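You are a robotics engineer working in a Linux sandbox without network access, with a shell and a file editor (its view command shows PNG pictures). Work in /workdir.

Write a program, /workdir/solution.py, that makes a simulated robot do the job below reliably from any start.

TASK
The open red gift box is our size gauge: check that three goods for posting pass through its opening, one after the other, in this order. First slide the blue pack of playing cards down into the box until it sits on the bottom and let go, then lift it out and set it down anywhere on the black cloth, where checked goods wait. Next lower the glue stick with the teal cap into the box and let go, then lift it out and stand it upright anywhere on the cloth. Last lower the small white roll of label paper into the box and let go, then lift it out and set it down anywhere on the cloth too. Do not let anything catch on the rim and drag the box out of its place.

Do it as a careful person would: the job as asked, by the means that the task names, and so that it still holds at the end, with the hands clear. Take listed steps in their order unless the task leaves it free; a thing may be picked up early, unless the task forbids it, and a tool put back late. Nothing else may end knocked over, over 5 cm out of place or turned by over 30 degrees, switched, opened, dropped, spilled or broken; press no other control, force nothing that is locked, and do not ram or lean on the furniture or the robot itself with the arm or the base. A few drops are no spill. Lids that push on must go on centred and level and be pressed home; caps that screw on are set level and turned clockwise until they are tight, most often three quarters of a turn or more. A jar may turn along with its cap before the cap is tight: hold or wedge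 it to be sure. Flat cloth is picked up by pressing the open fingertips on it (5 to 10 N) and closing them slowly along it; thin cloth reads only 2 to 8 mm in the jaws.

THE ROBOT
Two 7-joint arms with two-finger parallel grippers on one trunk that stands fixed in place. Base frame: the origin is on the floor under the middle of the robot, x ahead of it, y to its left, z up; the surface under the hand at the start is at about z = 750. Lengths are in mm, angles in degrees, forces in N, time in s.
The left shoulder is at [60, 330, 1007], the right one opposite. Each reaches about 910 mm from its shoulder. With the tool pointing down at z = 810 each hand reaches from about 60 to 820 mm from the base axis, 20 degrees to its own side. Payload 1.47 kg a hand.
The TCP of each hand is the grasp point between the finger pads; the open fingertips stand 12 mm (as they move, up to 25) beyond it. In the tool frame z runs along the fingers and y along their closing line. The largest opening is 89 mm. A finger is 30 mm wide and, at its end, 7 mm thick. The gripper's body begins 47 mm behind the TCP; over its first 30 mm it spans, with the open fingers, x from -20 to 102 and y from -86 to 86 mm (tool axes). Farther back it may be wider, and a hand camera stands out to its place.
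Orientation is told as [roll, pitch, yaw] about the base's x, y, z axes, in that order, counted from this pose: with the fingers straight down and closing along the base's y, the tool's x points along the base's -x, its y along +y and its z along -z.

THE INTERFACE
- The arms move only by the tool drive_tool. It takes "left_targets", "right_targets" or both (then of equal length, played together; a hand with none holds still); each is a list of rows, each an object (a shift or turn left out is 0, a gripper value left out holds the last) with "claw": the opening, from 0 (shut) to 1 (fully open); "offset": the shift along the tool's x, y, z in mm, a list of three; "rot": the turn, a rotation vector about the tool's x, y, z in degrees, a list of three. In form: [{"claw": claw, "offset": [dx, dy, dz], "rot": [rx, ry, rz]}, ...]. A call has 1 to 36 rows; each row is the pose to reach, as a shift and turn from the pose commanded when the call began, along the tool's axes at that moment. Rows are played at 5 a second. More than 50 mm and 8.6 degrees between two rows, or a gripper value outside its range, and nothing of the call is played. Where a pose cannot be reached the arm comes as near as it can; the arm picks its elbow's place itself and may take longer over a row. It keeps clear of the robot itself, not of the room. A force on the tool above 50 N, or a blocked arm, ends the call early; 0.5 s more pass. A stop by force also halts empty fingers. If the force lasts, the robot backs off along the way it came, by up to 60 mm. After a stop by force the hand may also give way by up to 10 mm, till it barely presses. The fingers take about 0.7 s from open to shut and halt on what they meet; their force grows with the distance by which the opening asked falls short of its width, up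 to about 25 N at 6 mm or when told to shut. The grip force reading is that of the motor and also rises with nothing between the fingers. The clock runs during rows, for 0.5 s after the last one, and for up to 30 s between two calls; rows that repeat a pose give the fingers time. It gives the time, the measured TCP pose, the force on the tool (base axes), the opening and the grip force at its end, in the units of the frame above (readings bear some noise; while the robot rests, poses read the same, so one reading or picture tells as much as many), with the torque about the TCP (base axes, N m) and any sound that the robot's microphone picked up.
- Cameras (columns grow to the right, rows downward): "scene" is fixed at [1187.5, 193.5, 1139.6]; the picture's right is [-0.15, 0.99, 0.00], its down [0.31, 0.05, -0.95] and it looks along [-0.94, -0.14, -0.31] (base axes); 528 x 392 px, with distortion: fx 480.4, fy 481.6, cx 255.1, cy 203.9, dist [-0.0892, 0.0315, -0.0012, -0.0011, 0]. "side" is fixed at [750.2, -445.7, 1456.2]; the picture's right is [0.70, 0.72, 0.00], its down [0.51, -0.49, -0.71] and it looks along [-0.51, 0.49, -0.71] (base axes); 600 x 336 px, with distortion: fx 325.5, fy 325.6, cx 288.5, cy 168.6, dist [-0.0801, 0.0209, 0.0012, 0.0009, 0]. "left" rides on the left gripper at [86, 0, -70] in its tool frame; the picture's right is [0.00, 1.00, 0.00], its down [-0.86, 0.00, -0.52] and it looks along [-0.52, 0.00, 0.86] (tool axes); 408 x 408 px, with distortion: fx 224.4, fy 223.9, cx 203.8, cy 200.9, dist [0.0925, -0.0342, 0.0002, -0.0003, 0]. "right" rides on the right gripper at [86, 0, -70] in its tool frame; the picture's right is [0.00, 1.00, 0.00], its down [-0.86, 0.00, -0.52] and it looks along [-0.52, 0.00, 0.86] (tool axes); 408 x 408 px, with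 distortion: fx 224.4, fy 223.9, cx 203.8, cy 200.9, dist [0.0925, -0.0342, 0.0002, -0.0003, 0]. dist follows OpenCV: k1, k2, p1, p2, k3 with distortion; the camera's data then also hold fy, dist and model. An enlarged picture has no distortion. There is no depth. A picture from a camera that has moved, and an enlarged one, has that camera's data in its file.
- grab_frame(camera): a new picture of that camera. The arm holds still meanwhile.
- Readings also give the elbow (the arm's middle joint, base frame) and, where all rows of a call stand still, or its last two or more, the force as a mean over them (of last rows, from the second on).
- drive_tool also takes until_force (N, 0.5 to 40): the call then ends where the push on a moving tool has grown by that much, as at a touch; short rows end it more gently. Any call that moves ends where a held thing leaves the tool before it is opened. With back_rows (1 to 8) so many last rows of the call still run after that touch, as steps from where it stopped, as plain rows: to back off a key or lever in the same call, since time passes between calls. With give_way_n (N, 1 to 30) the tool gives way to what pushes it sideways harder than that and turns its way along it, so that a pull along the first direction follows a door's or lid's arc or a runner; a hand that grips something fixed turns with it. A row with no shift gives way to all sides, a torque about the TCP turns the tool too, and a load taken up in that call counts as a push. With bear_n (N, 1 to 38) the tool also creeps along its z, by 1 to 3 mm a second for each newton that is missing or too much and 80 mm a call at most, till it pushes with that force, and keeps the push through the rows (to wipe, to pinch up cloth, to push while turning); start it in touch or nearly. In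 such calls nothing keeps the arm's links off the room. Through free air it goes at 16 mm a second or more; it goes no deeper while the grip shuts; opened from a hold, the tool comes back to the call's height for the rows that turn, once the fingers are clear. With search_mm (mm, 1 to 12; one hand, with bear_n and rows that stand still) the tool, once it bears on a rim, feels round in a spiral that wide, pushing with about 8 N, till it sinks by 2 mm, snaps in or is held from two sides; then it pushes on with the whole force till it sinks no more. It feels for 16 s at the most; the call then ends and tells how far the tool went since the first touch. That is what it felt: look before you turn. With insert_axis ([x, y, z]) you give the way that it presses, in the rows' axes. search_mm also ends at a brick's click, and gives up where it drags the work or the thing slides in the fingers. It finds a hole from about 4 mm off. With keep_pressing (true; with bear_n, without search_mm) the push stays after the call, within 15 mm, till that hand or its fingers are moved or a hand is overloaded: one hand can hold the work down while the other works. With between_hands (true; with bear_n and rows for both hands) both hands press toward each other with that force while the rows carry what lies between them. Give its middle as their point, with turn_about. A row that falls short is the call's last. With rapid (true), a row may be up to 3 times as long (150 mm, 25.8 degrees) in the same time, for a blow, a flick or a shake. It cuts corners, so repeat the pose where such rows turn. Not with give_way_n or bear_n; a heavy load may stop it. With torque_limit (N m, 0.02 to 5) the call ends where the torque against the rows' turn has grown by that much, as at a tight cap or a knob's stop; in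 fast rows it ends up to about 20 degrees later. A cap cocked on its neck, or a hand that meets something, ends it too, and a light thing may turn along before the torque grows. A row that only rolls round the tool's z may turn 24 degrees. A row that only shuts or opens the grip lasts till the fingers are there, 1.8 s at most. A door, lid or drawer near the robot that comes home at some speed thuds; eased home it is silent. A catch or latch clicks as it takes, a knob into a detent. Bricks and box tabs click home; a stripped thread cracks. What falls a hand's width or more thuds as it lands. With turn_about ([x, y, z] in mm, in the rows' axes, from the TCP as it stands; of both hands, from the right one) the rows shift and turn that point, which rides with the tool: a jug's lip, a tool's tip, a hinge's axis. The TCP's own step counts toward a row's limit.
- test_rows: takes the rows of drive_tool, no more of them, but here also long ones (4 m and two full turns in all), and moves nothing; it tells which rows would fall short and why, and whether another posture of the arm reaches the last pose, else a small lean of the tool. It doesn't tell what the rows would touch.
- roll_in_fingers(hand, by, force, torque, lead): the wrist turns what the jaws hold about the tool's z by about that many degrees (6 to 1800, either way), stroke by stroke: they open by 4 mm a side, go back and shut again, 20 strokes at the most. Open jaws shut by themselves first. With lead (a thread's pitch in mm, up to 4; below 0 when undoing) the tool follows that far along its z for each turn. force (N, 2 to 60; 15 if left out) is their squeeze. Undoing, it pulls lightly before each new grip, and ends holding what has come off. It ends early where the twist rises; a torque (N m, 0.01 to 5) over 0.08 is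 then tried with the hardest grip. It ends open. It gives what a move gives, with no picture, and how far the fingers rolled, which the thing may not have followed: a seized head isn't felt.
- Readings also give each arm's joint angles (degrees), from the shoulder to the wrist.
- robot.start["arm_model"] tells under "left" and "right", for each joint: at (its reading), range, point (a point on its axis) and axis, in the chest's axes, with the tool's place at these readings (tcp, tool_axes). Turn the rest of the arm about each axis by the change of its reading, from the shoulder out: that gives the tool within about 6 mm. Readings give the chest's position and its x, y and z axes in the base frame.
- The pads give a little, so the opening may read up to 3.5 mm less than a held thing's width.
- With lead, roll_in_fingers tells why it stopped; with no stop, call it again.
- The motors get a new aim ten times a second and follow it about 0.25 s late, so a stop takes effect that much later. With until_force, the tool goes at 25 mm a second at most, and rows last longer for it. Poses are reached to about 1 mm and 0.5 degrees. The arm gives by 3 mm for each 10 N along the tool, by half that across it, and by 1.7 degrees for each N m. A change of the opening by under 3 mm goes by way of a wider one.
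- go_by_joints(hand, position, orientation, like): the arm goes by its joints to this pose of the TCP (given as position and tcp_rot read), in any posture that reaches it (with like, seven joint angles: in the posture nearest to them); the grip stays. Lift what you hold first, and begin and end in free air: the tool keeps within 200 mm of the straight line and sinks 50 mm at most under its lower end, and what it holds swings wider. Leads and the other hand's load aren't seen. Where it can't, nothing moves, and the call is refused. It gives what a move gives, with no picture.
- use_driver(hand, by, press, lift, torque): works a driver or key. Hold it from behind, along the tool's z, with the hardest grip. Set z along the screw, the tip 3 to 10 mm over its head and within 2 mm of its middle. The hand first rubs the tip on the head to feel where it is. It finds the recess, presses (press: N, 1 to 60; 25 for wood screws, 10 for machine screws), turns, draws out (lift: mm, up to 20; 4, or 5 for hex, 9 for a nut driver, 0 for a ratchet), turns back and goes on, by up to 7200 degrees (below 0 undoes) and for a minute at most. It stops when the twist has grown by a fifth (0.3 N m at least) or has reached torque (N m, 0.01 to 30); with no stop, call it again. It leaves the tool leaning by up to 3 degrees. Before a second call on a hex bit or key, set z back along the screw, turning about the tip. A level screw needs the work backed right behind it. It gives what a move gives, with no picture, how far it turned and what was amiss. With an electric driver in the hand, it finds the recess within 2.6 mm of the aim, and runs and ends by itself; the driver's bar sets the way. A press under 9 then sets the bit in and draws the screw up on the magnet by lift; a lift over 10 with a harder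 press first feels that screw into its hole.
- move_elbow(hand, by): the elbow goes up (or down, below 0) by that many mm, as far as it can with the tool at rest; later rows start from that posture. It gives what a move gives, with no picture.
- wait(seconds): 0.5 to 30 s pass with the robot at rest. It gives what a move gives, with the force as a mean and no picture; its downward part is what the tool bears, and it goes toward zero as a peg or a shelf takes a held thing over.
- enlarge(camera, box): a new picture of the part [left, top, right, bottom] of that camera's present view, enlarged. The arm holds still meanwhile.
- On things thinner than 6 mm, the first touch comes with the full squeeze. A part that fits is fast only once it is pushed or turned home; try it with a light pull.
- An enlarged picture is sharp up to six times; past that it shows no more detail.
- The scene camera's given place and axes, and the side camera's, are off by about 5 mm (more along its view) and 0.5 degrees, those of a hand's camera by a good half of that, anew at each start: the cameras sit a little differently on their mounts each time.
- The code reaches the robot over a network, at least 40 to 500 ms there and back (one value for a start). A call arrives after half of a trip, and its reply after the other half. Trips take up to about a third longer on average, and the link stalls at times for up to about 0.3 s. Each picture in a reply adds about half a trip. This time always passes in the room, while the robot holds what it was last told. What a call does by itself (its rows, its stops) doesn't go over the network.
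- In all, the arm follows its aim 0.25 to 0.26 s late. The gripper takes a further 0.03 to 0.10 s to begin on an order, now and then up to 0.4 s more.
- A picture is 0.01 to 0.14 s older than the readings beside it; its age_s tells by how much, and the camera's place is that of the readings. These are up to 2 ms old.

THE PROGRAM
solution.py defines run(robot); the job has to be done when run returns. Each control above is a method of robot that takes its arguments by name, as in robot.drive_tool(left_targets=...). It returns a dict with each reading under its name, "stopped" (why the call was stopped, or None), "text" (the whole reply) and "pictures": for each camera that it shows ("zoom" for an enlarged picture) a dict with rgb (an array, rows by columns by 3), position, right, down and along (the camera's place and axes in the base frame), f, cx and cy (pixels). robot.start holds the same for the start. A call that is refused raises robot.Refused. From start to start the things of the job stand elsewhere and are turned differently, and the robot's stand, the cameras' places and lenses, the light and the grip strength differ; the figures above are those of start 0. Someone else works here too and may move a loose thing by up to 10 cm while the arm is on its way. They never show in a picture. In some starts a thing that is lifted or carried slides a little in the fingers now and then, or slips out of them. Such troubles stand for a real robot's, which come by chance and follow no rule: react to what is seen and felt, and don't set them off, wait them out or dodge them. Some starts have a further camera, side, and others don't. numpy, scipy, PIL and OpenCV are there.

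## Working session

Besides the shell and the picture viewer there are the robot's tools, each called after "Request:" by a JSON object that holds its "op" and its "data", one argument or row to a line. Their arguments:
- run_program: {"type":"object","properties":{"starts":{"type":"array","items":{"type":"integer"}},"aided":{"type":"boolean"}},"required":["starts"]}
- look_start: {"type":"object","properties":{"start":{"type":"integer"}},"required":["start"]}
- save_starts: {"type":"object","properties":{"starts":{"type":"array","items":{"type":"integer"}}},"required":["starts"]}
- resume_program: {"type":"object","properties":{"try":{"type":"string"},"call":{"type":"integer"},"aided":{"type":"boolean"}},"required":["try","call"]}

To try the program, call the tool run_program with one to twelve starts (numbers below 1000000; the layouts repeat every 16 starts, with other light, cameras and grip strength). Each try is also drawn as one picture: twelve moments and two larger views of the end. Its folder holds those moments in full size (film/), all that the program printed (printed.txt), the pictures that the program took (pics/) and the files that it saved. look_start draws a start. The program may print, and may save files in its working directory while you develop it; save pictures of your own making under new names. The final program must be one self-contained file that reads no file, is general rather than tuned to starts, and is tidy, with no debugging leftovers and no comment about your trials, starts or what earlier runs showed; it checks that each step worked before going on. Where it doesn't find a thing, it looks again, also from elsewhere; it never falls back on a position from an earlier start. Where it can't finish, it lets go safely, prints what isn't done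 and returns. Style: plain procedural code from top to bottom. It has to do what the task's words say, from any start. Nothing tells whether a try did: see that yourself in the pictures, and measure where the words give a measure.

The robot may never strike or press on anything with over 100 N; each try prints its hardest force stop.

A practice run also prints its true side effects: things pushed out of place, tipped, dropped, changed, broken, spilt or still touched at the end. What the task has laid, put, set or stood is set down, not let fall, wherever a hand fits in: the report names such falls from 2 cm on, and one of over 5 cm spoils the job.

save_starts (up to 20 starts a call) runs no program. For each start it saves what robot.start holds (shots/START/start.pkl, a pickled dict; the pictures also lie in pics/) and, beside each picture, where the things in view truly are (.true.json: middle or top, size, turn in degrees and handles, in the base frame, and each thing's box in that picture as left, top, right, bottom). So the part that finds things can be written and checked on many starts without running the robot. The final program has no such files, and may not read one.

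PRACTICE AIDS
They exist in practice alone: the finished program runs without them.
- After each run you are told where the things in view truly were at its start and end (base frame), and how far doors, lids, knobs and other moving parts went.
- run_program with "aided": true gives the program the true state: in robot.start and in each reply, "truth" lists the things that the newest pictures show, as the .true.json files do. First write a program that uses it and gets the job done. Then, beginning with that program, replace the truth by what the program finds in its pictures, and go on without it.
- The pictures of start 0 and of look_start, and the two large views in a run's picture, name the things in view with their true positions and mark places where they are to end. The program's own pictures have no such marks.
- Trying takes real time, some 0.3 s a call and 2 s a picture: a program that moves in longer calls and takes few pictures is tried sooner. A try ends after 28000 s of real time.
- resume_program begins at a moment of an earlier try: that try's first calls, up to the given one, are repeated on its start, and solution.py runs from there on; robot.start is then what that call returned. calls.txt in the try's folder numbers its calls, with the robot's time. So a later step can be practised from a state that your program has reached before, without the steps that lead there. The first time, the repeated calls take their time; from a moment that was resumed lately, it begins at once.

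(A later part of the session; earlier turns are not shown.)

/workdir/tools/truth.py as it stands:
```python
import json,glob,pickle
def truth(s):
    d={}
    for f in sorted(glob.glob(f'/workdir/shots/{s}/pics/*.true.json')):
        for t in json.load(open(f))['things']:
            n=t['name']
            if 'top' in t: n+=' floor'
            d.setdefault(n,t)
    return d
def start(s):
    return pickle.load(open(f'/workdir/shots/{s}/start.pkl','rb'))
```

View /workdir/out/starts0.png

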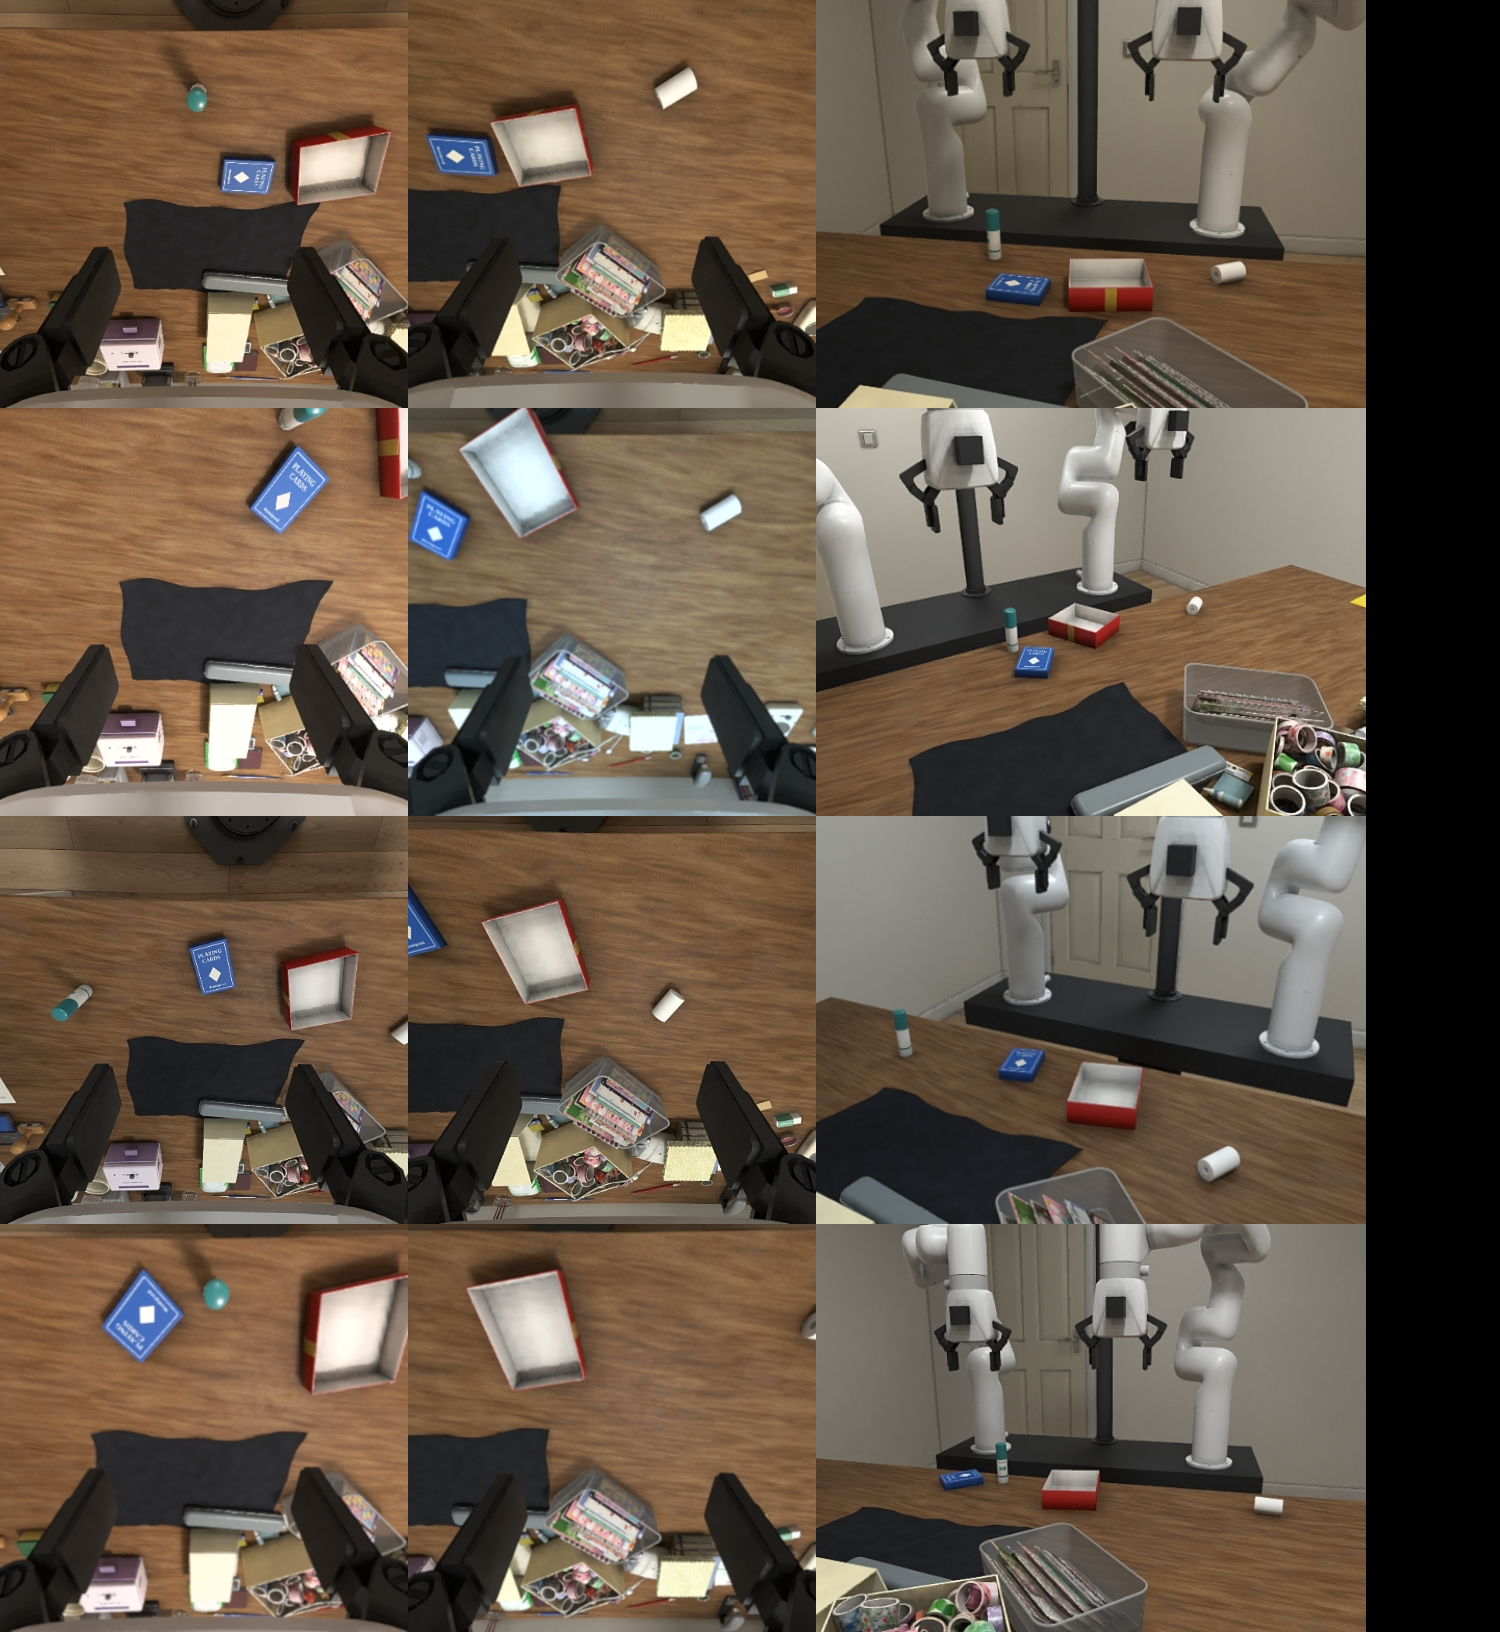

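```bash
cd /workdir; python3 -c "
import sys; sys.path.insert(0,'tools')
from truth import *
import numpy as np, cv2
ims=[]
for s in range(4,16):
    st=start(s)
    for c in ('right','left'):
        im=cv2.resize(st['pictures'][c]['rgb'],(260,260),interpolation=cv2.INTER_AREA).copy()
        cv2.putText(im,f'{s}{c[0]}',(3,15),0,0.5,(255,255,0),1); ims.append(im)
cv2.imwrite('out/a.png',np.vstack([np.hstack(ims[i:i+6]) for i in range(0,24,6)])[:,:,::-1])
for s in range(16):
    st=start(s)
    for c in ('right','left'):
        p=st['pictures'][c]
        print(s,c,np.round(p['position']-np.array(st[c+'_position']),1),p['along'],p['f'],p['cx'],p['cy'],p['dist'][:2],end=' | ')
    print(st['pictures']['scene']['position'])
"
```

```text
0 right [-87.    0.1  68.8] [ 0.5161  0.0012 -0.8565] 224.4 203.8 200.9 [ 0.0925 -0.0342] | 0 left [-86.4  -1.   69.8] [ 0.5176  0.0012 -0.8556] 224.4 203.8 200.9 [ 0.0925 -0.0342] | [1187.5  193.5 1139.6]
1 right [-86.1   0.4  68.8] [ 5.178e-01 -4.000e-04 -8.556e-01] 224.4 203.8 200.9 [ 0.0925 -0.0342] | 1 left [-87.    0.1  69.7] [ 5.154e-01 -1.000e-04 -8.569e-01] 224.4 203.8 200.9 [ 0.0925 -0.0342] | [1065.8 -351.  1210.5]
2 right [-86.3   0.4  69. ] [ 5.167e-01 -5.000e-04 -8.561e-01] 224.4 203.8 200.9 [ 0.0925 -0.0342] | 2 left [-87.1  -0.7  69.8] [ 5.169e-01 -2.000e-04 -8.560e-01] 224.4 203.8 200.9 [ 0.0925 -0.0342] | [1118.1  330.2 1238.4]
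3 right [-85.9   0.2  68.6] [ 5.176e-01 -1.000e-04 -8.557e-01] 224.4 203.8 200.9 [ 0.0925 -0.0342] | 3 left [-87.2   0.5  69.6] [ 5.175e-01 -2.000e-04 -8.557e-01] 224.4 203.8 200.9 [ 0.0925 -0.0342] | [1271.1  294.7 1112.7]
4 right [-85.7  -0.1  68.3] [ 0.5172 -0.0019 -0.8558] 224.4 203.8 200.9 [ 0.0925 -0.0342] | 4 left [-86.4   1.   69.7] [ 0.5167 -0.0017 -0.8562] 224.4 203.8 200.9 [ 0.0925 -0.0342] | [ 941.   428.4 1286.4]
5 right [-86.7   0.1  68.9] [ 5.165e-01 -5.000e-04 -8.563e-01] 224.4 203.8 200.9 [ 0.0925 -0.0342] | 5 left [-85.7  -0.7  70. ] [ 5.166e-01 -3.000e-04 -8.562e-01] 224.4 203.8 200.9 [ 0.0925 -0.0342] | [ 915.4  665.5 1159.2]
6 right [-86.2   0.2  68.9] [ 0.5177 -0.0018 -0.8555] 224.4 203.8 200.9 [ 0.0925 -0.0342] | 6 left [-86.6  -0.5  69.8] [ 0.518  -0.0017 -0.8554] 224.4 203.8 200.9 [ 0.0925 -0.0342] | [ 537.5  922.7 1285.4]
7 right [-86.    0.3  68.9] [ 5.174e-01 -1.000e-04 -8.558e-01] 224.4 203.8 200.9 [ 0.0925 -0.0342] | 7 left [-86.8  -0.1  70. ] [ 5.170e-01  3.000e-04 -8.559e-01] 224.4 203.8 200.9 [ 0.0925 -0.0342] | [ 879.8  979.1 1211.3]
8 right [-86.3  -0.2  68.8] [ 5.180e-01 -2.000e-04 -8.554e-01] 224.4 203.8 200.9 [ 0.0925 -0.0342] | 8 left [-85.4   0.6  70. ] [ 5.176e-01  3.000e-04 -8.556e-01] 224.4 203.8 200.9 [ 0.0925 -0.0342] | [1165.9 -102.5 1110.6]
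9 right [-85.9   0.1  69.1] [ 5.172e-01 -5.000e-04 -8.558e-01] 224.4 203.8 200.9 [ 0.0925 -0.0342] | 9 left [-86.7   0.5  69.6] [ 5.176e-01 -1.000e-04 -8.557e-01] 224.4 203.8 200.9 [ 0.0925 -0.0342] | [1315.3  176.6 1114.5]
10 right [-85.8   0.5  68.6] [ 0.5179 -0.0009 -0.8554] 224.4 203.8 200.9 [ 0.0925 -0.0342] | 10 left [-87.4   0.1  70.1] [ 0.5174 -0.     -0.8558] 224.4 203.8 200.9 [ 0.0925 -0.0342] | [ 188.1 -742.  1224.9]
11 right [-86.1  -0.2  68.8] [ 5.175e-01 -1.000e-04 -8.557e-01] 224.4 203.8 200.9 [ 0.0925 -0.0342] | 11 left [-85.6   0.5  69.6] [ 5.174e-01  2.000e-04 -8.557e-01] 224.4 203.8 200.9 [ 0.0925 -0.0342] | [1232.6  280.  1303. ]
12 right [-86.7   0.4  68.8] [ 0.5184  0.0009 -0.8552] 224.4 203.8 200.9 [ 0.0925 -0.0342] | 12 left [-85.7  -0.4  69.9] [ 0.5177  0.0016 -0.8555] 224.4 203.8 200.9 [ 0.0925 -0.0342] | [ 889.9  881.  1112.6]
13 right [-86.9  -0.2  68.4] [ 5.171e-01  4.000e-04 -8.559e-01] 224.4 203.8 200.9 [ 0.0925 -0.0342] | 13 left [-85.5  -0.4  69.7] [ 5.167e-01  4.000e-04 -8.561e-01] 224.4 203.8 200.9 [ 0.0925 -0.0342] | [1127.8  242.2 1217.2]
14 right [-86.6  -0.4  68.4] [ 5.191e-01  2.000e-04 -8.547e-01] 224.4 203.8 200.9 [ 0.0925 -0.0342] | 14 left [-85.7  -0.8  69.9] [ 5.184e-01  2.000e-04 -8.552e-01] 224.4 203.8 200.9 [ 0.0925 -0.0342] | [1331.5  423.5 1151. ]
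15 right [-85.5   0.2  68.6] [ 5.182e-01 -1.000e-04 -8.553e-01] 224.4 203.8 200.9 [ 0.0925 -0.0342] | 15 left [-87.1   0.3  69.6] [ 5.182e-01  8.000e-04 -8.553e-01] 224.4 203.8 200.9 [ 0.0925 -0.0342] | [ 793.3 -552.9 1082.4]
```

View /workdir/out/a.png

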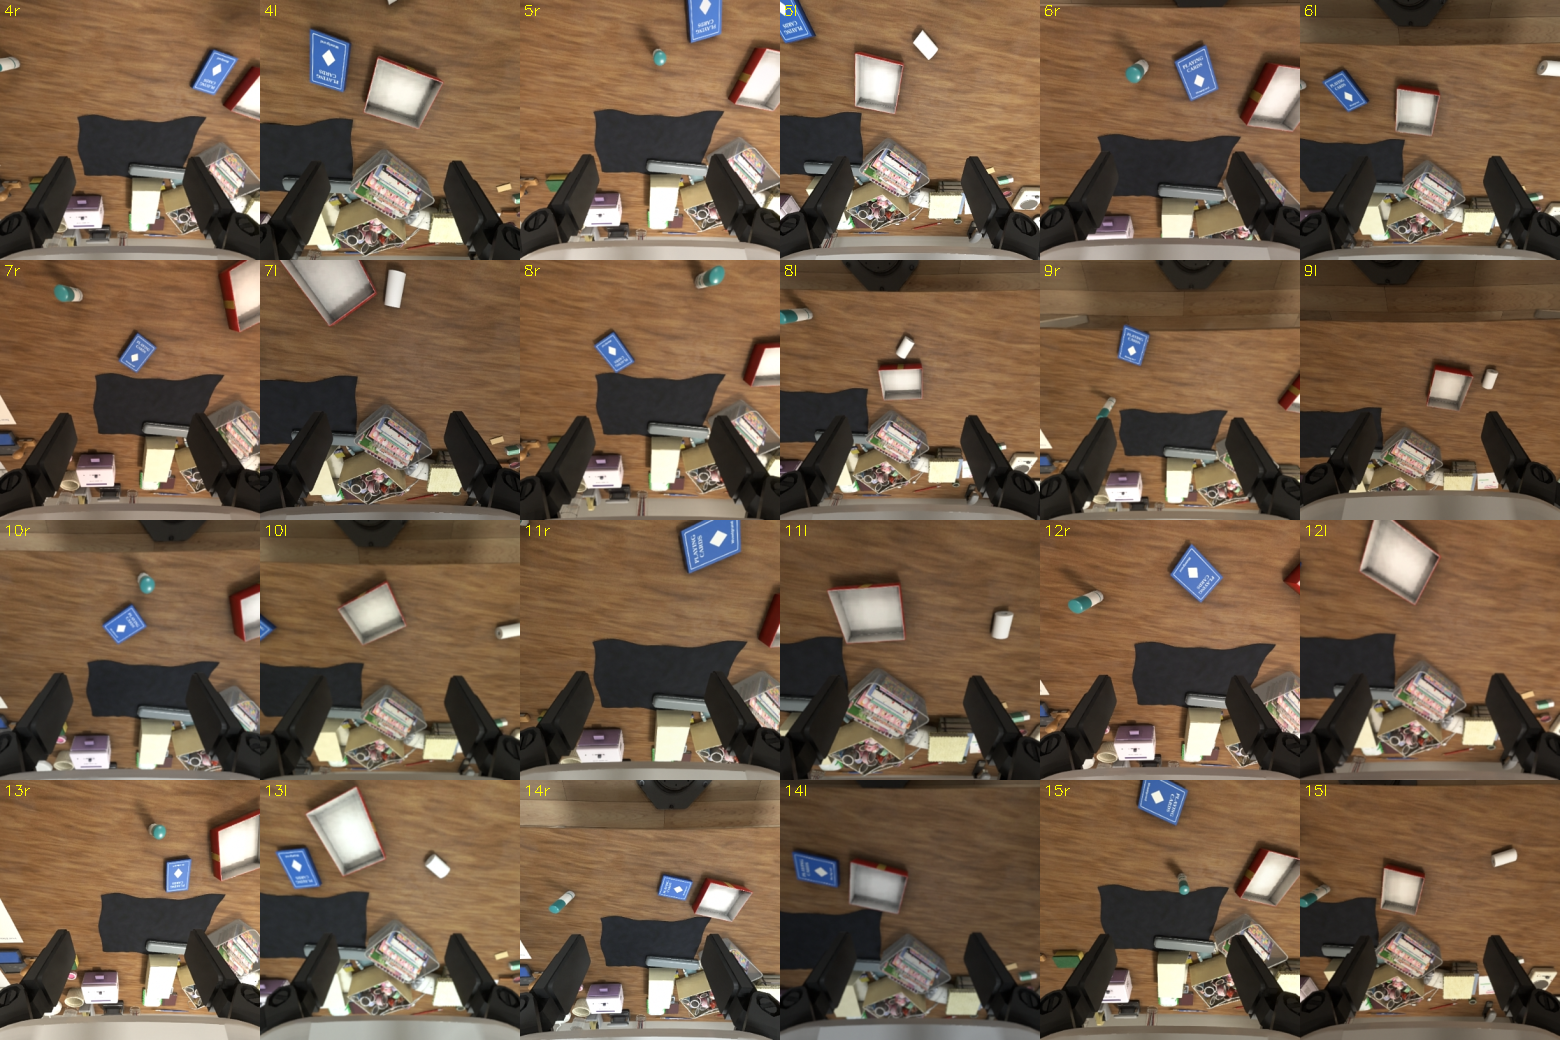

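```bash
cd /workdir; cat > solution.py <<'E'
import numpy as np
from scipy.spatial.transform import Rotation as Rot
R0=np.diag([-1.,1,-1])
def pose(r,h):
    return np.array(r[h+'_position']), Rot.from_euler('xyz',r[h+'_tcp_rot'],degrees=True).as_matrix()@R0
def rows_to(p0,Ra,p1,yaw_by,step=40,claw=None,n=None):
    n=n or int(max(1,np.ceil(np.linalg.norm(p1-p0)/step),np.ceil(abs(yaw_by)/8)))
    out=[]
    for i in range(1,n+1):
        row={'offset':list(Ra.T@(p1-p0)*i/n),'rot':[0,0,-yaw_by*i/n]}
        if claw is not None: row['claw']=claw
        out.append(row)
    return out
def run(robot):
    r=robot.start
    for h in ('left','right'):
        for by in (-270,270):
            t=robot.test_rows(**{h+'_targets':[{'rot':[0,0,-by*i/9]} for i in range(1,10)]})
            print(h,by,{k:v for k,v in t.items() if k!='pictures'})
    p,R=pose(r,'right')
    t=robot.test_rows(right_targets=[{'offset':list(R.T@(np.array([x,-300,800.])-p))} for x in range(700,820,20)])
    print(t['text'])
    z=robot.enlarge(camera='scene',box=[90,10,230,115]); print({k:v for k,v in z.items() if k!='pictures'}, {k:(v if k!='rgb' else v.shape) for k,v in z['pictures']['zoom'].items()})
    r=robot.drive_tool(right_targets=rows_to(p,R,np.array([464,-29,900.]),0,claw=0.85))
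    print(r['text'],list(r['pictures']),list(r))
    g=robot.grab_frame(camera='right'); print(g['text'],list(g))
    z=robot.enlarge(camera='right',box=[0,0,408,408]); print(z['text'], {k:(v if k!='rgb' else v.shape) for k,v in z['pictures']['zoom'].items()})
    z=robot.enlarge(camera='right',box=[120,60,290,230]); print(z['text'], {k:(v if k!='rgb' else v.shape) for k,v in z['pictures']['zoom'].items()})
    z=robot.enlarge(camera='scene',box=[130,130,280,240])
    p,R=pose(r,'right')
    r=robot.drive_tool(right_targets=rows_to(p,R,np.array([380,-118,950.]),90))
    print(r['text'])
    z=robot.enlarge(camera='scene',box=[60,20,330,260])
    z=robot.enlarge(camera='scene',box=[135,190,205,260])
    z=robot.enlarge(camera='right',box=[0,0,408,408])
    r=robot.wait(seconds=1); print(r['text'])
    r=robot.go_by_joints(hand='right',position=[400,-250,1000],orientation=[0,0,180]); print(r['text'])
    r=robot.go_by_joints(hand='right',position=[400,-250,1000],orientation=[0,0,-90]); print(r['text'])
E
```

```text
(no output)
```

Request:
{"op": "run_program", "data": {
  "starts": [0]
}}

```text
start 0: the program ran to its end; ended at 16 s after 18 calls; force stops 0; side effects: none; picture: runs/002_start0/film.png
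truly, at the start (base frame, mm): pack of cards middle [464.0, -29.0, 759.0], turned -4.0 degrees; gift box top [444.0, 118.0, 754.0], turned 100.0 degrees; work cloth middle [667.0, -89.0, 751.0]; glue stick middle [325.0, -118.0, 798.0], turned 27.0 degrees; gift box middle [444.0, 118.0, 771.0], turned 100.0 degrees; thermal label roll middle [357.0, 321.0, 766.0], turned -59.0 degrees; checked sticker pack middle [706.0, 240.0, 777.0], turned -135.0 degrees; rosebud sticker pack middle [715.0, 253.0, 777.0], turned -135.0 degrees; star sticker book middle [715.0, 239.0, 775.0], turned -135.0 degrees; posy sticker pack middle [718.0, 246.0, 778.0], turned -135.0 degrees; tulip sticker pack middle [716.0, 258.0, 776.0], turned -135.0 degrees; pebble sticker pack middle [727.0, 203.0, 783.0], turned -135.0 degrees; night sticker pack middle [714.0, 265.0, 771.0], turned -135.0 degrees; lilac sticker pack middle [711.0, 268.0, 769.0], turned -135.0 degrees; pond sticker pack middle [711.0, 270.0, 769.0], turned -135.0 degrees; sprig sticker pack middle [720.0, 253.0, 776.0], turned -135.0 degrees
truly, at the end (base frame, mm): pack of cards middle [464.0, -29.0, 759.0], turned -4.0 degrees; gift box top [444.0, 118.0, 754.0], turned 100.0 degrees; work cloth middle [667.0, -89.0, 751.0]; glue stick middle [325.0, -118.0, 798.0], turned 27.0 degrees; gift box middle [444.0, 118.0, 771.0], turned 100.0 degrees; thermal label roll middle [357.0, 321.0, 766.0], turned -59.0 degrees; checked sticker pack middle [706.0, 240.0, 777.0], turned -135.0 degrees; rosebud sticker pack middle [715.0, 253.0, 777.0], turned -135.0 degrees; star sticker book middle [715.0, 239.0, 775.0], turned -135.0 degrees; posy sticker pack middle [718.0, 246.0, 778.0], turned -135.0 degrees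; tulip sticker pack middle [716.0, 258.0, 776.0], turned -135.0 degrees; pebble sticker pack middle [727.0, 203.0, 783.0], turned -135.0 degrees; night sticker pack middle [714.0, 265.0, 771.0], turned -135.0 degrees; lilac sticker pack middle [711.0, 268.0, 769.0], turned -135.0 degrees; pond sticker pack middle [711.0, 270.0, 769.0], turned -135.0 degrees; sprig sticker pack middle [720.0, 253.0, 776.0], turned -135.0 degrees
truly, parts that move: pen case lid turns from 0 (shut) to 115 (open) degrees: -0 at the start, -0 to -0 on the way, -0 at the end
t_moment: [-0.01, 0.02, 0.0]
right_gripper_width: 75.9
right_grip_force: 0.0
right_joint angles: [-31.1, 106.3, 130.3, 127.3, -78.3, 131.4, -175.4]
right_elbow: [329.7, -445.4, 954.8]
right joints allow a turn about the tool's z of: [360.0, 0.0]
chest position: [0.1, 0.0, 1007.0]
chest axes: [[1.0, 0.0001, 0.0], [-0.0001, 1.0, 0.0], [0.0, 0.0, 1.0]]
clock: 10.1
left_position: [405.9, 222.4, 1076.0]
left_tcp_rot: [0.0, -0.1, 0.0]
left_wrist_force: [-0.1, -0.1, 0.2]
left_mean force: [0.09, -0.14, 0.13]
left_moment: [-0.01, 0.03, 0.01]
left_gripper_width: 88.8
left_grip_force: 0.0
left_joint angles: [83.9, -39.1, -46.9, 119.6, -27.5, 89.5, -135.6]
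left_elbow: [79.4, 492.6, 1255.7]
right_position: [379.6, -118.1, 950.1]
right_tcp_rot: [-0.1, 0.0, 89.8]
right_wrist_force: [-0.4, -0.7, 0.8]
right_mean force: [-0.08, 0.03, -0.15]
right_moment: [0.0, 0.02, -0.01]
right_gripper_width: 75.9
right_grip_force: 0.1
right_joint angles: [-31.0, 106.1, 130.2, 127.2, -78.3, 131.4, -175.2]
right_elbow: [332.6, -446.5, 956.1]
chest position: [0.1, 0.0, 1007.0]
chest axes: [[1.0, 0.0, 0.0], [0.0, 1.0, 0.0], [0.0, 0.0, 1.0]]
clock: 13.9
left_position: [405.9, 222.5, 1076.0]
left_tcp_rot: [0.0, -0.1, 0.0]
left_wrist_force: [0.5, 0.4, -0.5]
left_moment: [-0.01, 0.04, 0.0]
left_gripper_width: 88.8
left_grip_force: 0.2
left_joint angles: [83.9, -39.1, -46.9, 119.6, -27.5, 89.5, -135.6]
left_elbow: [79.4, 492.6, 1255.7]
right_position: [399.7, -250.5, 1000.4]
right_tcp_rot: [0.1, 0.1, 179.9]
right_wrist_force: [0.2, -0.5, 0.6]
right_moment: [0.05, -0.01, 0.01]
right_gripper_width: 75.9
right_grip_force: 0.1
right_joint angles: [-55.8, -47.1, 52.1, 132.8, 35.6, 82.3, -19.9]
right_elbow: [-13.8, -145.2, 1229.2]
chest position: [0.1, 0.0, 1007.0]
chest axes: [[1.0, 0.0, 0.0], [0.0, 1.0, 0.0], [0.0, 0.0, 1.0]]
clock: 15.9
left_position: [405.9, 222.6, 1076.0]
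left_tcp_rot: [0.0, -0.1, 0.0]
left_wrist_force: [0.3, 0.1, -0.2]
left_moment: [0.0, 0.0, 0.01]
left_gripper_width: 88.8
left_grip_force: 0.0
left_joint angles: [83.9, -39.1, -46.9, 119.6, -27.5, 89.5, -135.6]
left_elbow: [79.4, 492.6, 1255.7]
right_position: [400.3, -249.9, 999.3]
right_tcp_rot: [0.1, -0.2, -89.7]
right_wrist_force: [0.1, -1.0, 0.3]
right_moment: [0.0, 0.02, 0.0]
right_gripper_width: 75.9
right_grip_force: 0.1
right_joint angles: [1.8, -25.1, 9.9, 135.4, 4.2, 69.3, -80.9]
right_elbow: [-18.4, -326.2, 1293.5]
chest position: [0.2, 0.0, 1007.0]
chest axes: [[1.0, 0.0, -0.0001], [0.0, 1.0, 0.0], [0.0001, 0.0, 1.0]]
```

```bash
cd /workdir/runs/002_start0; ls . pics film; cat calls.txt | cut -c1-200; head -c 7500 printed.txt
```

```text
.:
calls.txt
film
film.png
pics
printed.txt
solution.py

film:
00_0s.png
01_0s.png
02_8s.png
03_8s.png
04_8s.png
05_8s.png
06_14s.png
07_14s.png
08_14s.png
09_14s.png
10_16s.png
11_16s.png

pics:
000_left.json
000_left.png
000_right.json
000_right.png
000_scene.json
000_scene.png
000_side.json
000_side.png
006_zoom.json
006_zoom.png
008_right.json
008_right.png
009_zoom.json
009_zoom.png
010_zoom.json
010_zoom.png
011_zoom.json
011_zoom.png
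014_zoom.json
014_zoom.png
015_zoom.json
015_zoom.png
016_zoom.json
016_zoom.png
1 0.1 s test_rows
2 0.2 s test_rows
3 0.3 s test_rows
4 0.4 s test_rows
5 0.5 s test_rows
6 0.6 s enlarge
7 2.5 s drive_tool
8 2.6 s grab_frame
9 2.8 s enlarge
10 2.9 s enlarge
11 3.1 s enlarge
12 8.1 s drive_tool
13 8.2 s enlarge
14 8.3 s enlarge
15 8.4 s enlarge
16 10.1 s wait
17 13.9 s go_by_joints
18 15.9 s go_by_joints
left -270 {'stopped': None, 'text': "left hand would fall short: row 4, 5, 6, 7, 8, 9 (row 4: the arm would meet the robot's body; short by 0.0 mm and 31.0 degrees; another posture of the arm reaches the last pose)", 'left hand would fall short': "row 4, 5, 6, 7, 8, 9 (row 4: the arm would meet the robot's body; short by 0.0 mm and 31.0 degrees; another posture of the arm reaches the last pose)"}
left 270 {'stopped': None, 'text': 'every row is in reach', 'every row is in reach': ''}
right -270 {'stopped': None, 'text': 'every row is in reach', 'every row is in reach': ''}
right 270 {'stopped': None, 'text': 'right hand would fall short: row 4, 5, 6, 7, 8, 9 (row 4: joint 1, 7 at its end (1 is at the shoulder); short by 2.0 mm and 19.0 degrees; another posture of the arm reaches the last pose)', 'right hand would fall short': 'row 4, 5, 6, 7, 8, 9 (row 4: joint 1, 7 at its end (1 is at the shoulder); short by 2.0 mm and 19.0 degrees; another posture of the arm reaches the last pose)'}
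right hand would fall short: row 6 (row 6: joint 7 at its end (1 is at the shoulder); short by 17.0 mm and 0.0 degrees; no clear posture reaches the last pose from here; it does with the tool turned by [0.0, -15.0, 0.0] degrees about the base axes)
{'stopped': None, 'text': '3.61 times; it has an f, cx and cy of its own', '3.61 times; it has an f, cx and cy of its own': ''} {'position': array([1187.5,  193.5, 1139.6]), 'right': array([-0.1514,  0.9885,  0.    ]), 'down': array([ 0.3068,  0.047 , -0.9506]), 'along': array([-0.9396, -0.1439, -0.3104]), 'f': 1736.2, 'cx': 613.9, 'cy': 713.8, 'age_s': 0.068, 'rgb': (393, 528, 3)}
clock: 2.5
left_position: [405.8, 222.7, 1076.0]
left_tcp_rot: [0.0, -0.1, 0.0]
left_wrist_force: [0.3, -0.2, 0.5]
left_moment: [0.02, 0.02, -0.04]
left_gripper_width: 88.8
left_grip_force: 0.1
left_joint angles: [83.9, -39.1, -46.9, 119.6, -27.5, 89.5, -135.6]
left_elbow: [79.4, 492.6, 1255.7]
right_position: [464.0, -28.9, 899.4]
right_tcp_rot: [-0.1, 0.1, 0.0]
right_wrist_force: [0.1, -0.5, 1.3]
right_moment: [0.01, 0.02, -0.03]
right_gripper_width: 75.9
right_grip_force: 0.1
right_joint angles: [54.6, 11.2, -18.9, 115.4, 4.5, 54.2, -146.5]
right_elbow: [137.3, -254.3, 1283.6]
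right joints allow a turn about the tool's z of: [360.0, -30.0]
chest position: [0.1, 0.0, 1007.0]
chest axes: [[1.0, 0.0001, 0.0], [-0.0001, 1.0, 0.0], [0.0, 0.0, 1.0]] [] ['stopped', 'text', 'clock', 'left_position', 'left_tcp_rot', 'left_wrist_force', 'left_moment', 'left_gripper_width', 'left_grip_force', 'left_joint angles', 'left_elbow', 'right_position', 'right_tcp_rot', 'right_wrist_force', 'right_moment', 'right_gripper_width', 'right_grip_force', 'right_joint angles', 'right_elbow', "right joints allow a turn about the tool's z of", 'chest position', 'chest axes', 'pictures']
taken ['stopped', 'text', 'taken', 'pictures']
1.05 times; it has an f, cx and cy of its own {'position': array([377.3, -28.4, 968.7]), 'right': array([-9.e-04,  1.e+00,  6.e-04]), 'down': array([8.564e-01, 4.000e-04, 5.163e-01]), 'along': array([ 0.5163,  0.001 , -0.8564]), 'f': 235.2, 'cx': 203.6, 'cy': 201.0, 'age_s': 0.054, 'rgb': (408, 408, 3)}
2.43 times; it has an f, cx and cy of its own {'position': array([377.2, -28.4, 968.7]), 'right': array([-1.e-03,  1.e+00,  8.e-04]), 'down': array([8.563e-01, 4.000e-04, 5.165e-01]), 'along': array([ 0.5165,  0.0012, -0.8563]), 'f': 545.9, 'cx': 201.0, 'cy': 335.4, 'age_s': 0.034, 'rgb': (408, 408, 3)}
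clock: 8.1
left_position: [406.0, 222.5, 1076.0]
left_tcp_rot: [0.0, -0.1, 0.0]
left_wrist_force: [0.2, -0.5, 0.6]
left_moment: [0.02, 0.0, -0.02]
left_gripper_width: 88.8
left_grip_force: 0.0
left_joint angles: [83.9, -39.1, -46.9, 119.6, -27.5, 89.5, -135.6]
left_elbow: [79.4, 492.6, 1255.7]
right_position: [379.6, -118.2, 950.0]
right_tcp_rot: [0.0, -0.2, 89.9]
right_wrist_force: [0.0, 0.0, -0.4]
right_moment: [-0.01, 0.02, 0.0]
right_gripper_width: 75.9
right_grip_force: 0.0
right_joint angles: [-31.1, 106.3, 130.3, 127.3, -78.3, 131.4, -175.4]
right_elbow: [329.7, -445.4, 954.8]
right joints allow a turn about the tool's z of: [360.0, 0.0]
chest position: [0.1, 0.0, 1007.0]
chest axes: [[1.0, 0.0001, 0.0], [-0.0001, 1.0, 0.0], [0.0, 0.0, 1.0]]
clock: 10.1
left_position: [405.9, 222.4, 1076.0]
left_tcp_rot: [0.0, -0.1, 0.0]
left_wrist_force: [-0.1, -0.1, 0.2]
left_mean force: [0.09, -0.14, 0.13]
left_moment: [-0.01, 0.03, 0.01]
left_gripper_width: 88.8
left_grip_force: 0.0
left_joint angles: [83.9, -39.1, -46.9, 119.6, -27.5, 89.5, -135.6]
left_elbow: [79.4, 492.6, 1255.7]
right_position: [379.6, -118.1, 950.1]
right_tcp_rot: [-0.1, 0.0, 89.8]
right_wrist_force: [-0.4, -0.7, 0.8]
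right_mean force: [-0.08, 0.03, -0.15]
right_moment: [0.0, 0.02, -0.01]
right_gripper_width: 75.9
right_grip_force: 0.1
right_joint angles: [-31.0, 106.1, 130.2, 127.2, -78.3, 131.4, -175.2]
right_elbow: [332.6, -446.5, 956.1]
chest position: [0.1, 0.0, 1007.0]
chest axes: [[1.0, 0.0, 0.0], [0.0, 1.0, 0.0], [0.0, 0.0, 1.0]]
clock: 13.9
left_position: [405.9, 222.5, 1076.0]
left_tcp_rot: [0.0, -0.1, 0.0]
left_wrist_force: [0.5, 0.4, -0.5]
left_moment: [-0.01, 0.04, 0.0]
left_gripper_width: 88.8
left_grip_force: 0.2
left_joint angles: [83.9, -39.1, -46.9, 119.6, -27.5, 89.5, -135.6]
left_elbow: [79.4, 492.6, 1255.7]
right_position: [399.7, -250.5, 1000.4]
right_tcp_rot: [0.1, 0.1, 179.9]
right_wrist_force: [0.2, -0.5, 0.6]
right_moment: [0.05, -0.01, 0.01]
right_gripper_width: 75.9
right_grip_force: 0.1
right_joint angles: [-55.8, -47.1, 52.1, 132.8, 35.6, 82.3, -19.9]
right_elbow: [-13.8, -145.2, 1229.2]
chest position: [0.1, 0.0, 1007.0]
chest axes: [[1.0, 0.0, 0.0], [0.0, 1.0, 0.0], [0.0, 0.0, 1.0]]
clock: 15.9
left_position: [405.9, 222.6, 1076.0]
left_tcp_rot: [0.0, -0.1, 0.0]
left_wrist_force: [0.3, 0.1, -0.2]
left_moment: [0.0, 0.0, 0.01]
left_gripper_width: 88.8
left_grip_force: 0.0
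left_joint angles: [83.9, -39.1, -46.9, 119.6, -27.5, 89.5, -135.6]
left_elbow: [79.4, 492.6, 1255.7]
right_position: [400.3, -249.9, 999.3]
right_tcp_rot: [0.1, -0.2, -89.7]
right_wrist_force: [0.1, -1.0, 0.3]
right_moment: [0.0, 0.02, 0.0]
right_gripper_width: 75.9
right_grip_force: 0.1
right_joint angles: [1.8, -25.1, 9.9, 135.4, 4.2, 69.3, -80.9]
right_elbow: [-18.4, -326.2, 1293.5]
chest position: [0.2, 0.0, 1007.0]
chest axes: [[1.0, 0.0, -0.0001], [0.0, 1.0, 0.0], [0.0001, 0.0, 1.0]]
```

```bash
cd /workdir; cat > tools/mont.py <<'E'
import sys,cv2,numpy as np
def mont(files,out,cols=3,h=408):
    ims=[]
    for f in files:
        im=cv2.imread(f) if isinstance(f,str) else f
        im=cv2.resize(im,None,fx=h/im.shape[0],fy=h/im.shape[0],interpolation=cv2.INTER_AREA if h<im.shape[0] else cv2.INTER_CUBIC)[:h]
        if isinstance(f,str): cv2.putText(im,f.split('/')[-1][:-4],(3,14),0,0.45,(0,255,255),1)
        ims.append(im)
    rows=[np.hstack(ims[i:i+cols]) for i in range(0,len(ims),cols)]
    w=max(r.shape[1] for r in rows)
    cv2.imwrite(out,np.vstack([np.pad(r,((0,0),(0,w-r.shape[1]),(0,0))) for r in rows]))
if __name__=='__main__':
    mont(sys.argv[4:],sys.argv[1],int(sys.argv[2]),int(sys.argv[3]))
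E
P=runs/002_start0/pics; python3 tools/mont.py out/a.png 3 400 $P/006_zoom.png $P/008_right.png $P/010_zoom.png $P/011_zoom.png $P/009_zoom.png $P/016_zoom.png $P/014_zoom.png $P/015_zoom.png
```

```text
(no output)
```

View /workdir/out/a.png

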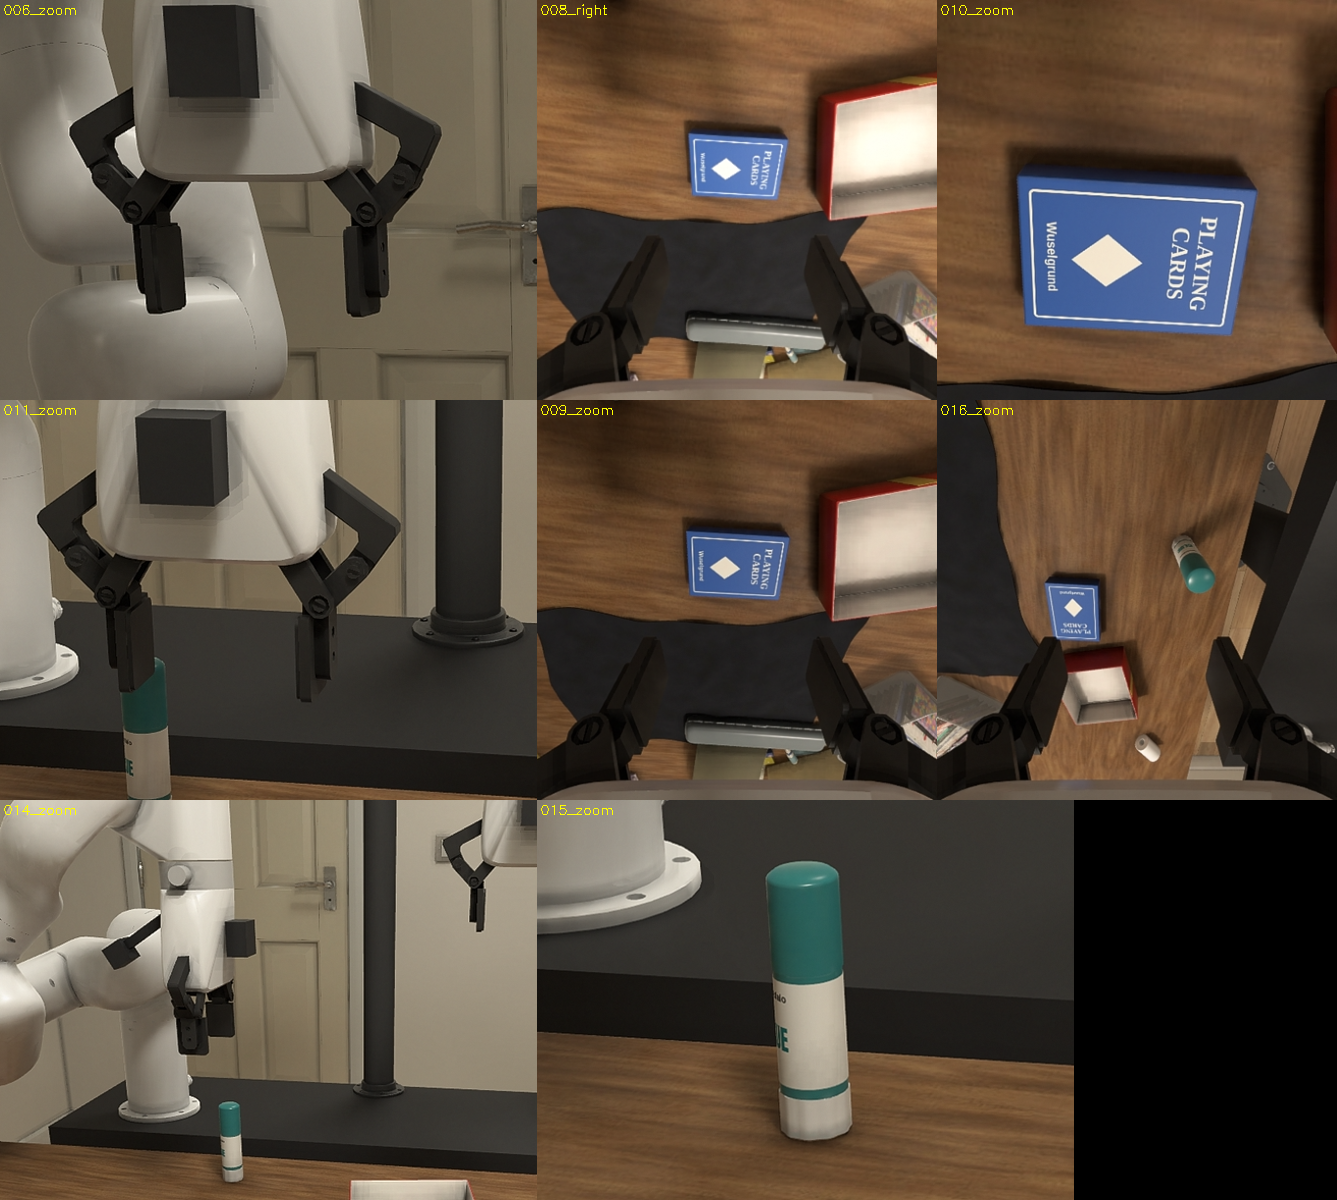

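```bash
cd /workdir; cat > tools/lib0.py <<'E'
import numpy as np, pickle
from scipy.spatial.transform import Rotation as Rot
R0=np.diag([-1.,1,-1])
SH={'left':np.array([60,330.]),'right':np.array([60,-330.])}
S={}
def frame(yaw,tilt=0): return Rot.from_euler('ZY',[yaw,tilt],degrees=True).as_matrix()@R0
def pose(h):
    r=S['r']
    return np.array(r[h+'_position']), Rot.from_euler('xyz',r[h+'_tcp_rot'],degrees=True).as_matrix()@R0
def yaw_of(R): return np.degrees(np.arctan2(-R[0,1],R[1,1]))
def az(h,p): d=np.asarray(p)[:2]-SH[h]; return np.degrees(np.arctan2(d[1],d[0]))
def tip(w): return 12+np.sqrt(55**2-(w/2-9)**2)-42.04
def drive(h,rows,**k):
    r=S['robot'].drive_tool(**{h+'_targets':rows},**k); S['r']=r
    if r['stopped']: print('   STOP',r['clock'],r['stopped'])
    return r
def move(h,p1,yaw=None,w=None,step=45,**k):
    p0,Ra=pose(h); p1=np.array(p1,float); y0=yaw_of(Ra)
    if yaw is None: yaw=y0
    r0=(y0-az(h,p0))%360; r1=(yaw-az(h,p1))%360
    by=r1-r0+az(h,p1)-az(h,p0)
    if abs((yaw-y0+180)%360-180)<5 and np.linalg.norm((p1-p0)[:2])<30: by=(yaw-y0+180)%360-180
    n=int(max(1,np.ceil(np.linalg.norm(p1-p0)/step),np.ceil(abs(by)/8)))
    if n>36:
        move(h,(p0+p1)/2,y0+by/2,w,step,**k); return move(h,p1,yaw,w,step,**k)
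    rows=[]
    for i in range(1,n+1):
        row={'offset':list(Ra.T@(p1-p0)*i/n),'rot':list(Rot.from_matrix(Ra.T@frame(y0+by*i/n)).as_rotvec(degrees=True))}
        if w is not None: row['claw']=min(1,w/89)
        rows.append(row)
    r=drive(h,rows,**k)
    e=np.linalg.norm(pose(h)[0]-p1)
    if e>2 and not r['stopped']: print('   short',h,np.round(p1),round(e,1),r[h+'_joint angles'])
    return r
def grip(h,w,n=1): return drive(h,[{'claw':min(1,w/89)}]*n)
def info(h,tag=''):
    r=S['r']; print(tag,'t',r['clock'],r[h+'_position'],r[h+'_tcp_rot'],'w',r[h+'_gripper_width'],'gf',r[h+'_grip_force'],'F',r[h+'_wrist_force'],'J',[round(j) for j in r[h+'_joint angles']])
def truth(r,name):
    for t in r.get('truth',[]):
        if t['name']==name and 'centre' in t: return t
E
cat tools/lib0.py > solution.py; cat >> solution.py <<'E'
def run(robot):
    S['robot']=robot; S['r']=robot.start
    b=truth(robot.start,'gift box'); c=b['centre']
    move('left',[280,560,1050],30); info('left','park')
    h='right'
    move(h,[c[0],c[1],880],b['yaw']-180,w=50); info(h)
    for d in (5,10,15,20,25,30,33,36):
        z=792-d+tip(76)
        move(h,[c[0],c[1],z],w=50,until_force=6)
        for w in (62,70,76,82,89): 
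            grip(h,w)
            if S['r'][h+'_gripper_width']<w-2: break
        W=S['r'][h+'_gripper_width']
        info(h,f'depth {792-(S["r"][h+"_position"][2]-tip(W)):.1f} thick {(104-W)/2:.1f}')
        g=robot.grab_frame(camera='scene'); print('    ',truth(g,'gift box'))
        grip(h,50)
    move(h,[c[0],c[1],900])
    move(h,[400,50,1000],0,w=76)
    robot.enlarge(camera='scene',box=[170,70,290,190])
E
```

```text
(no output)
```

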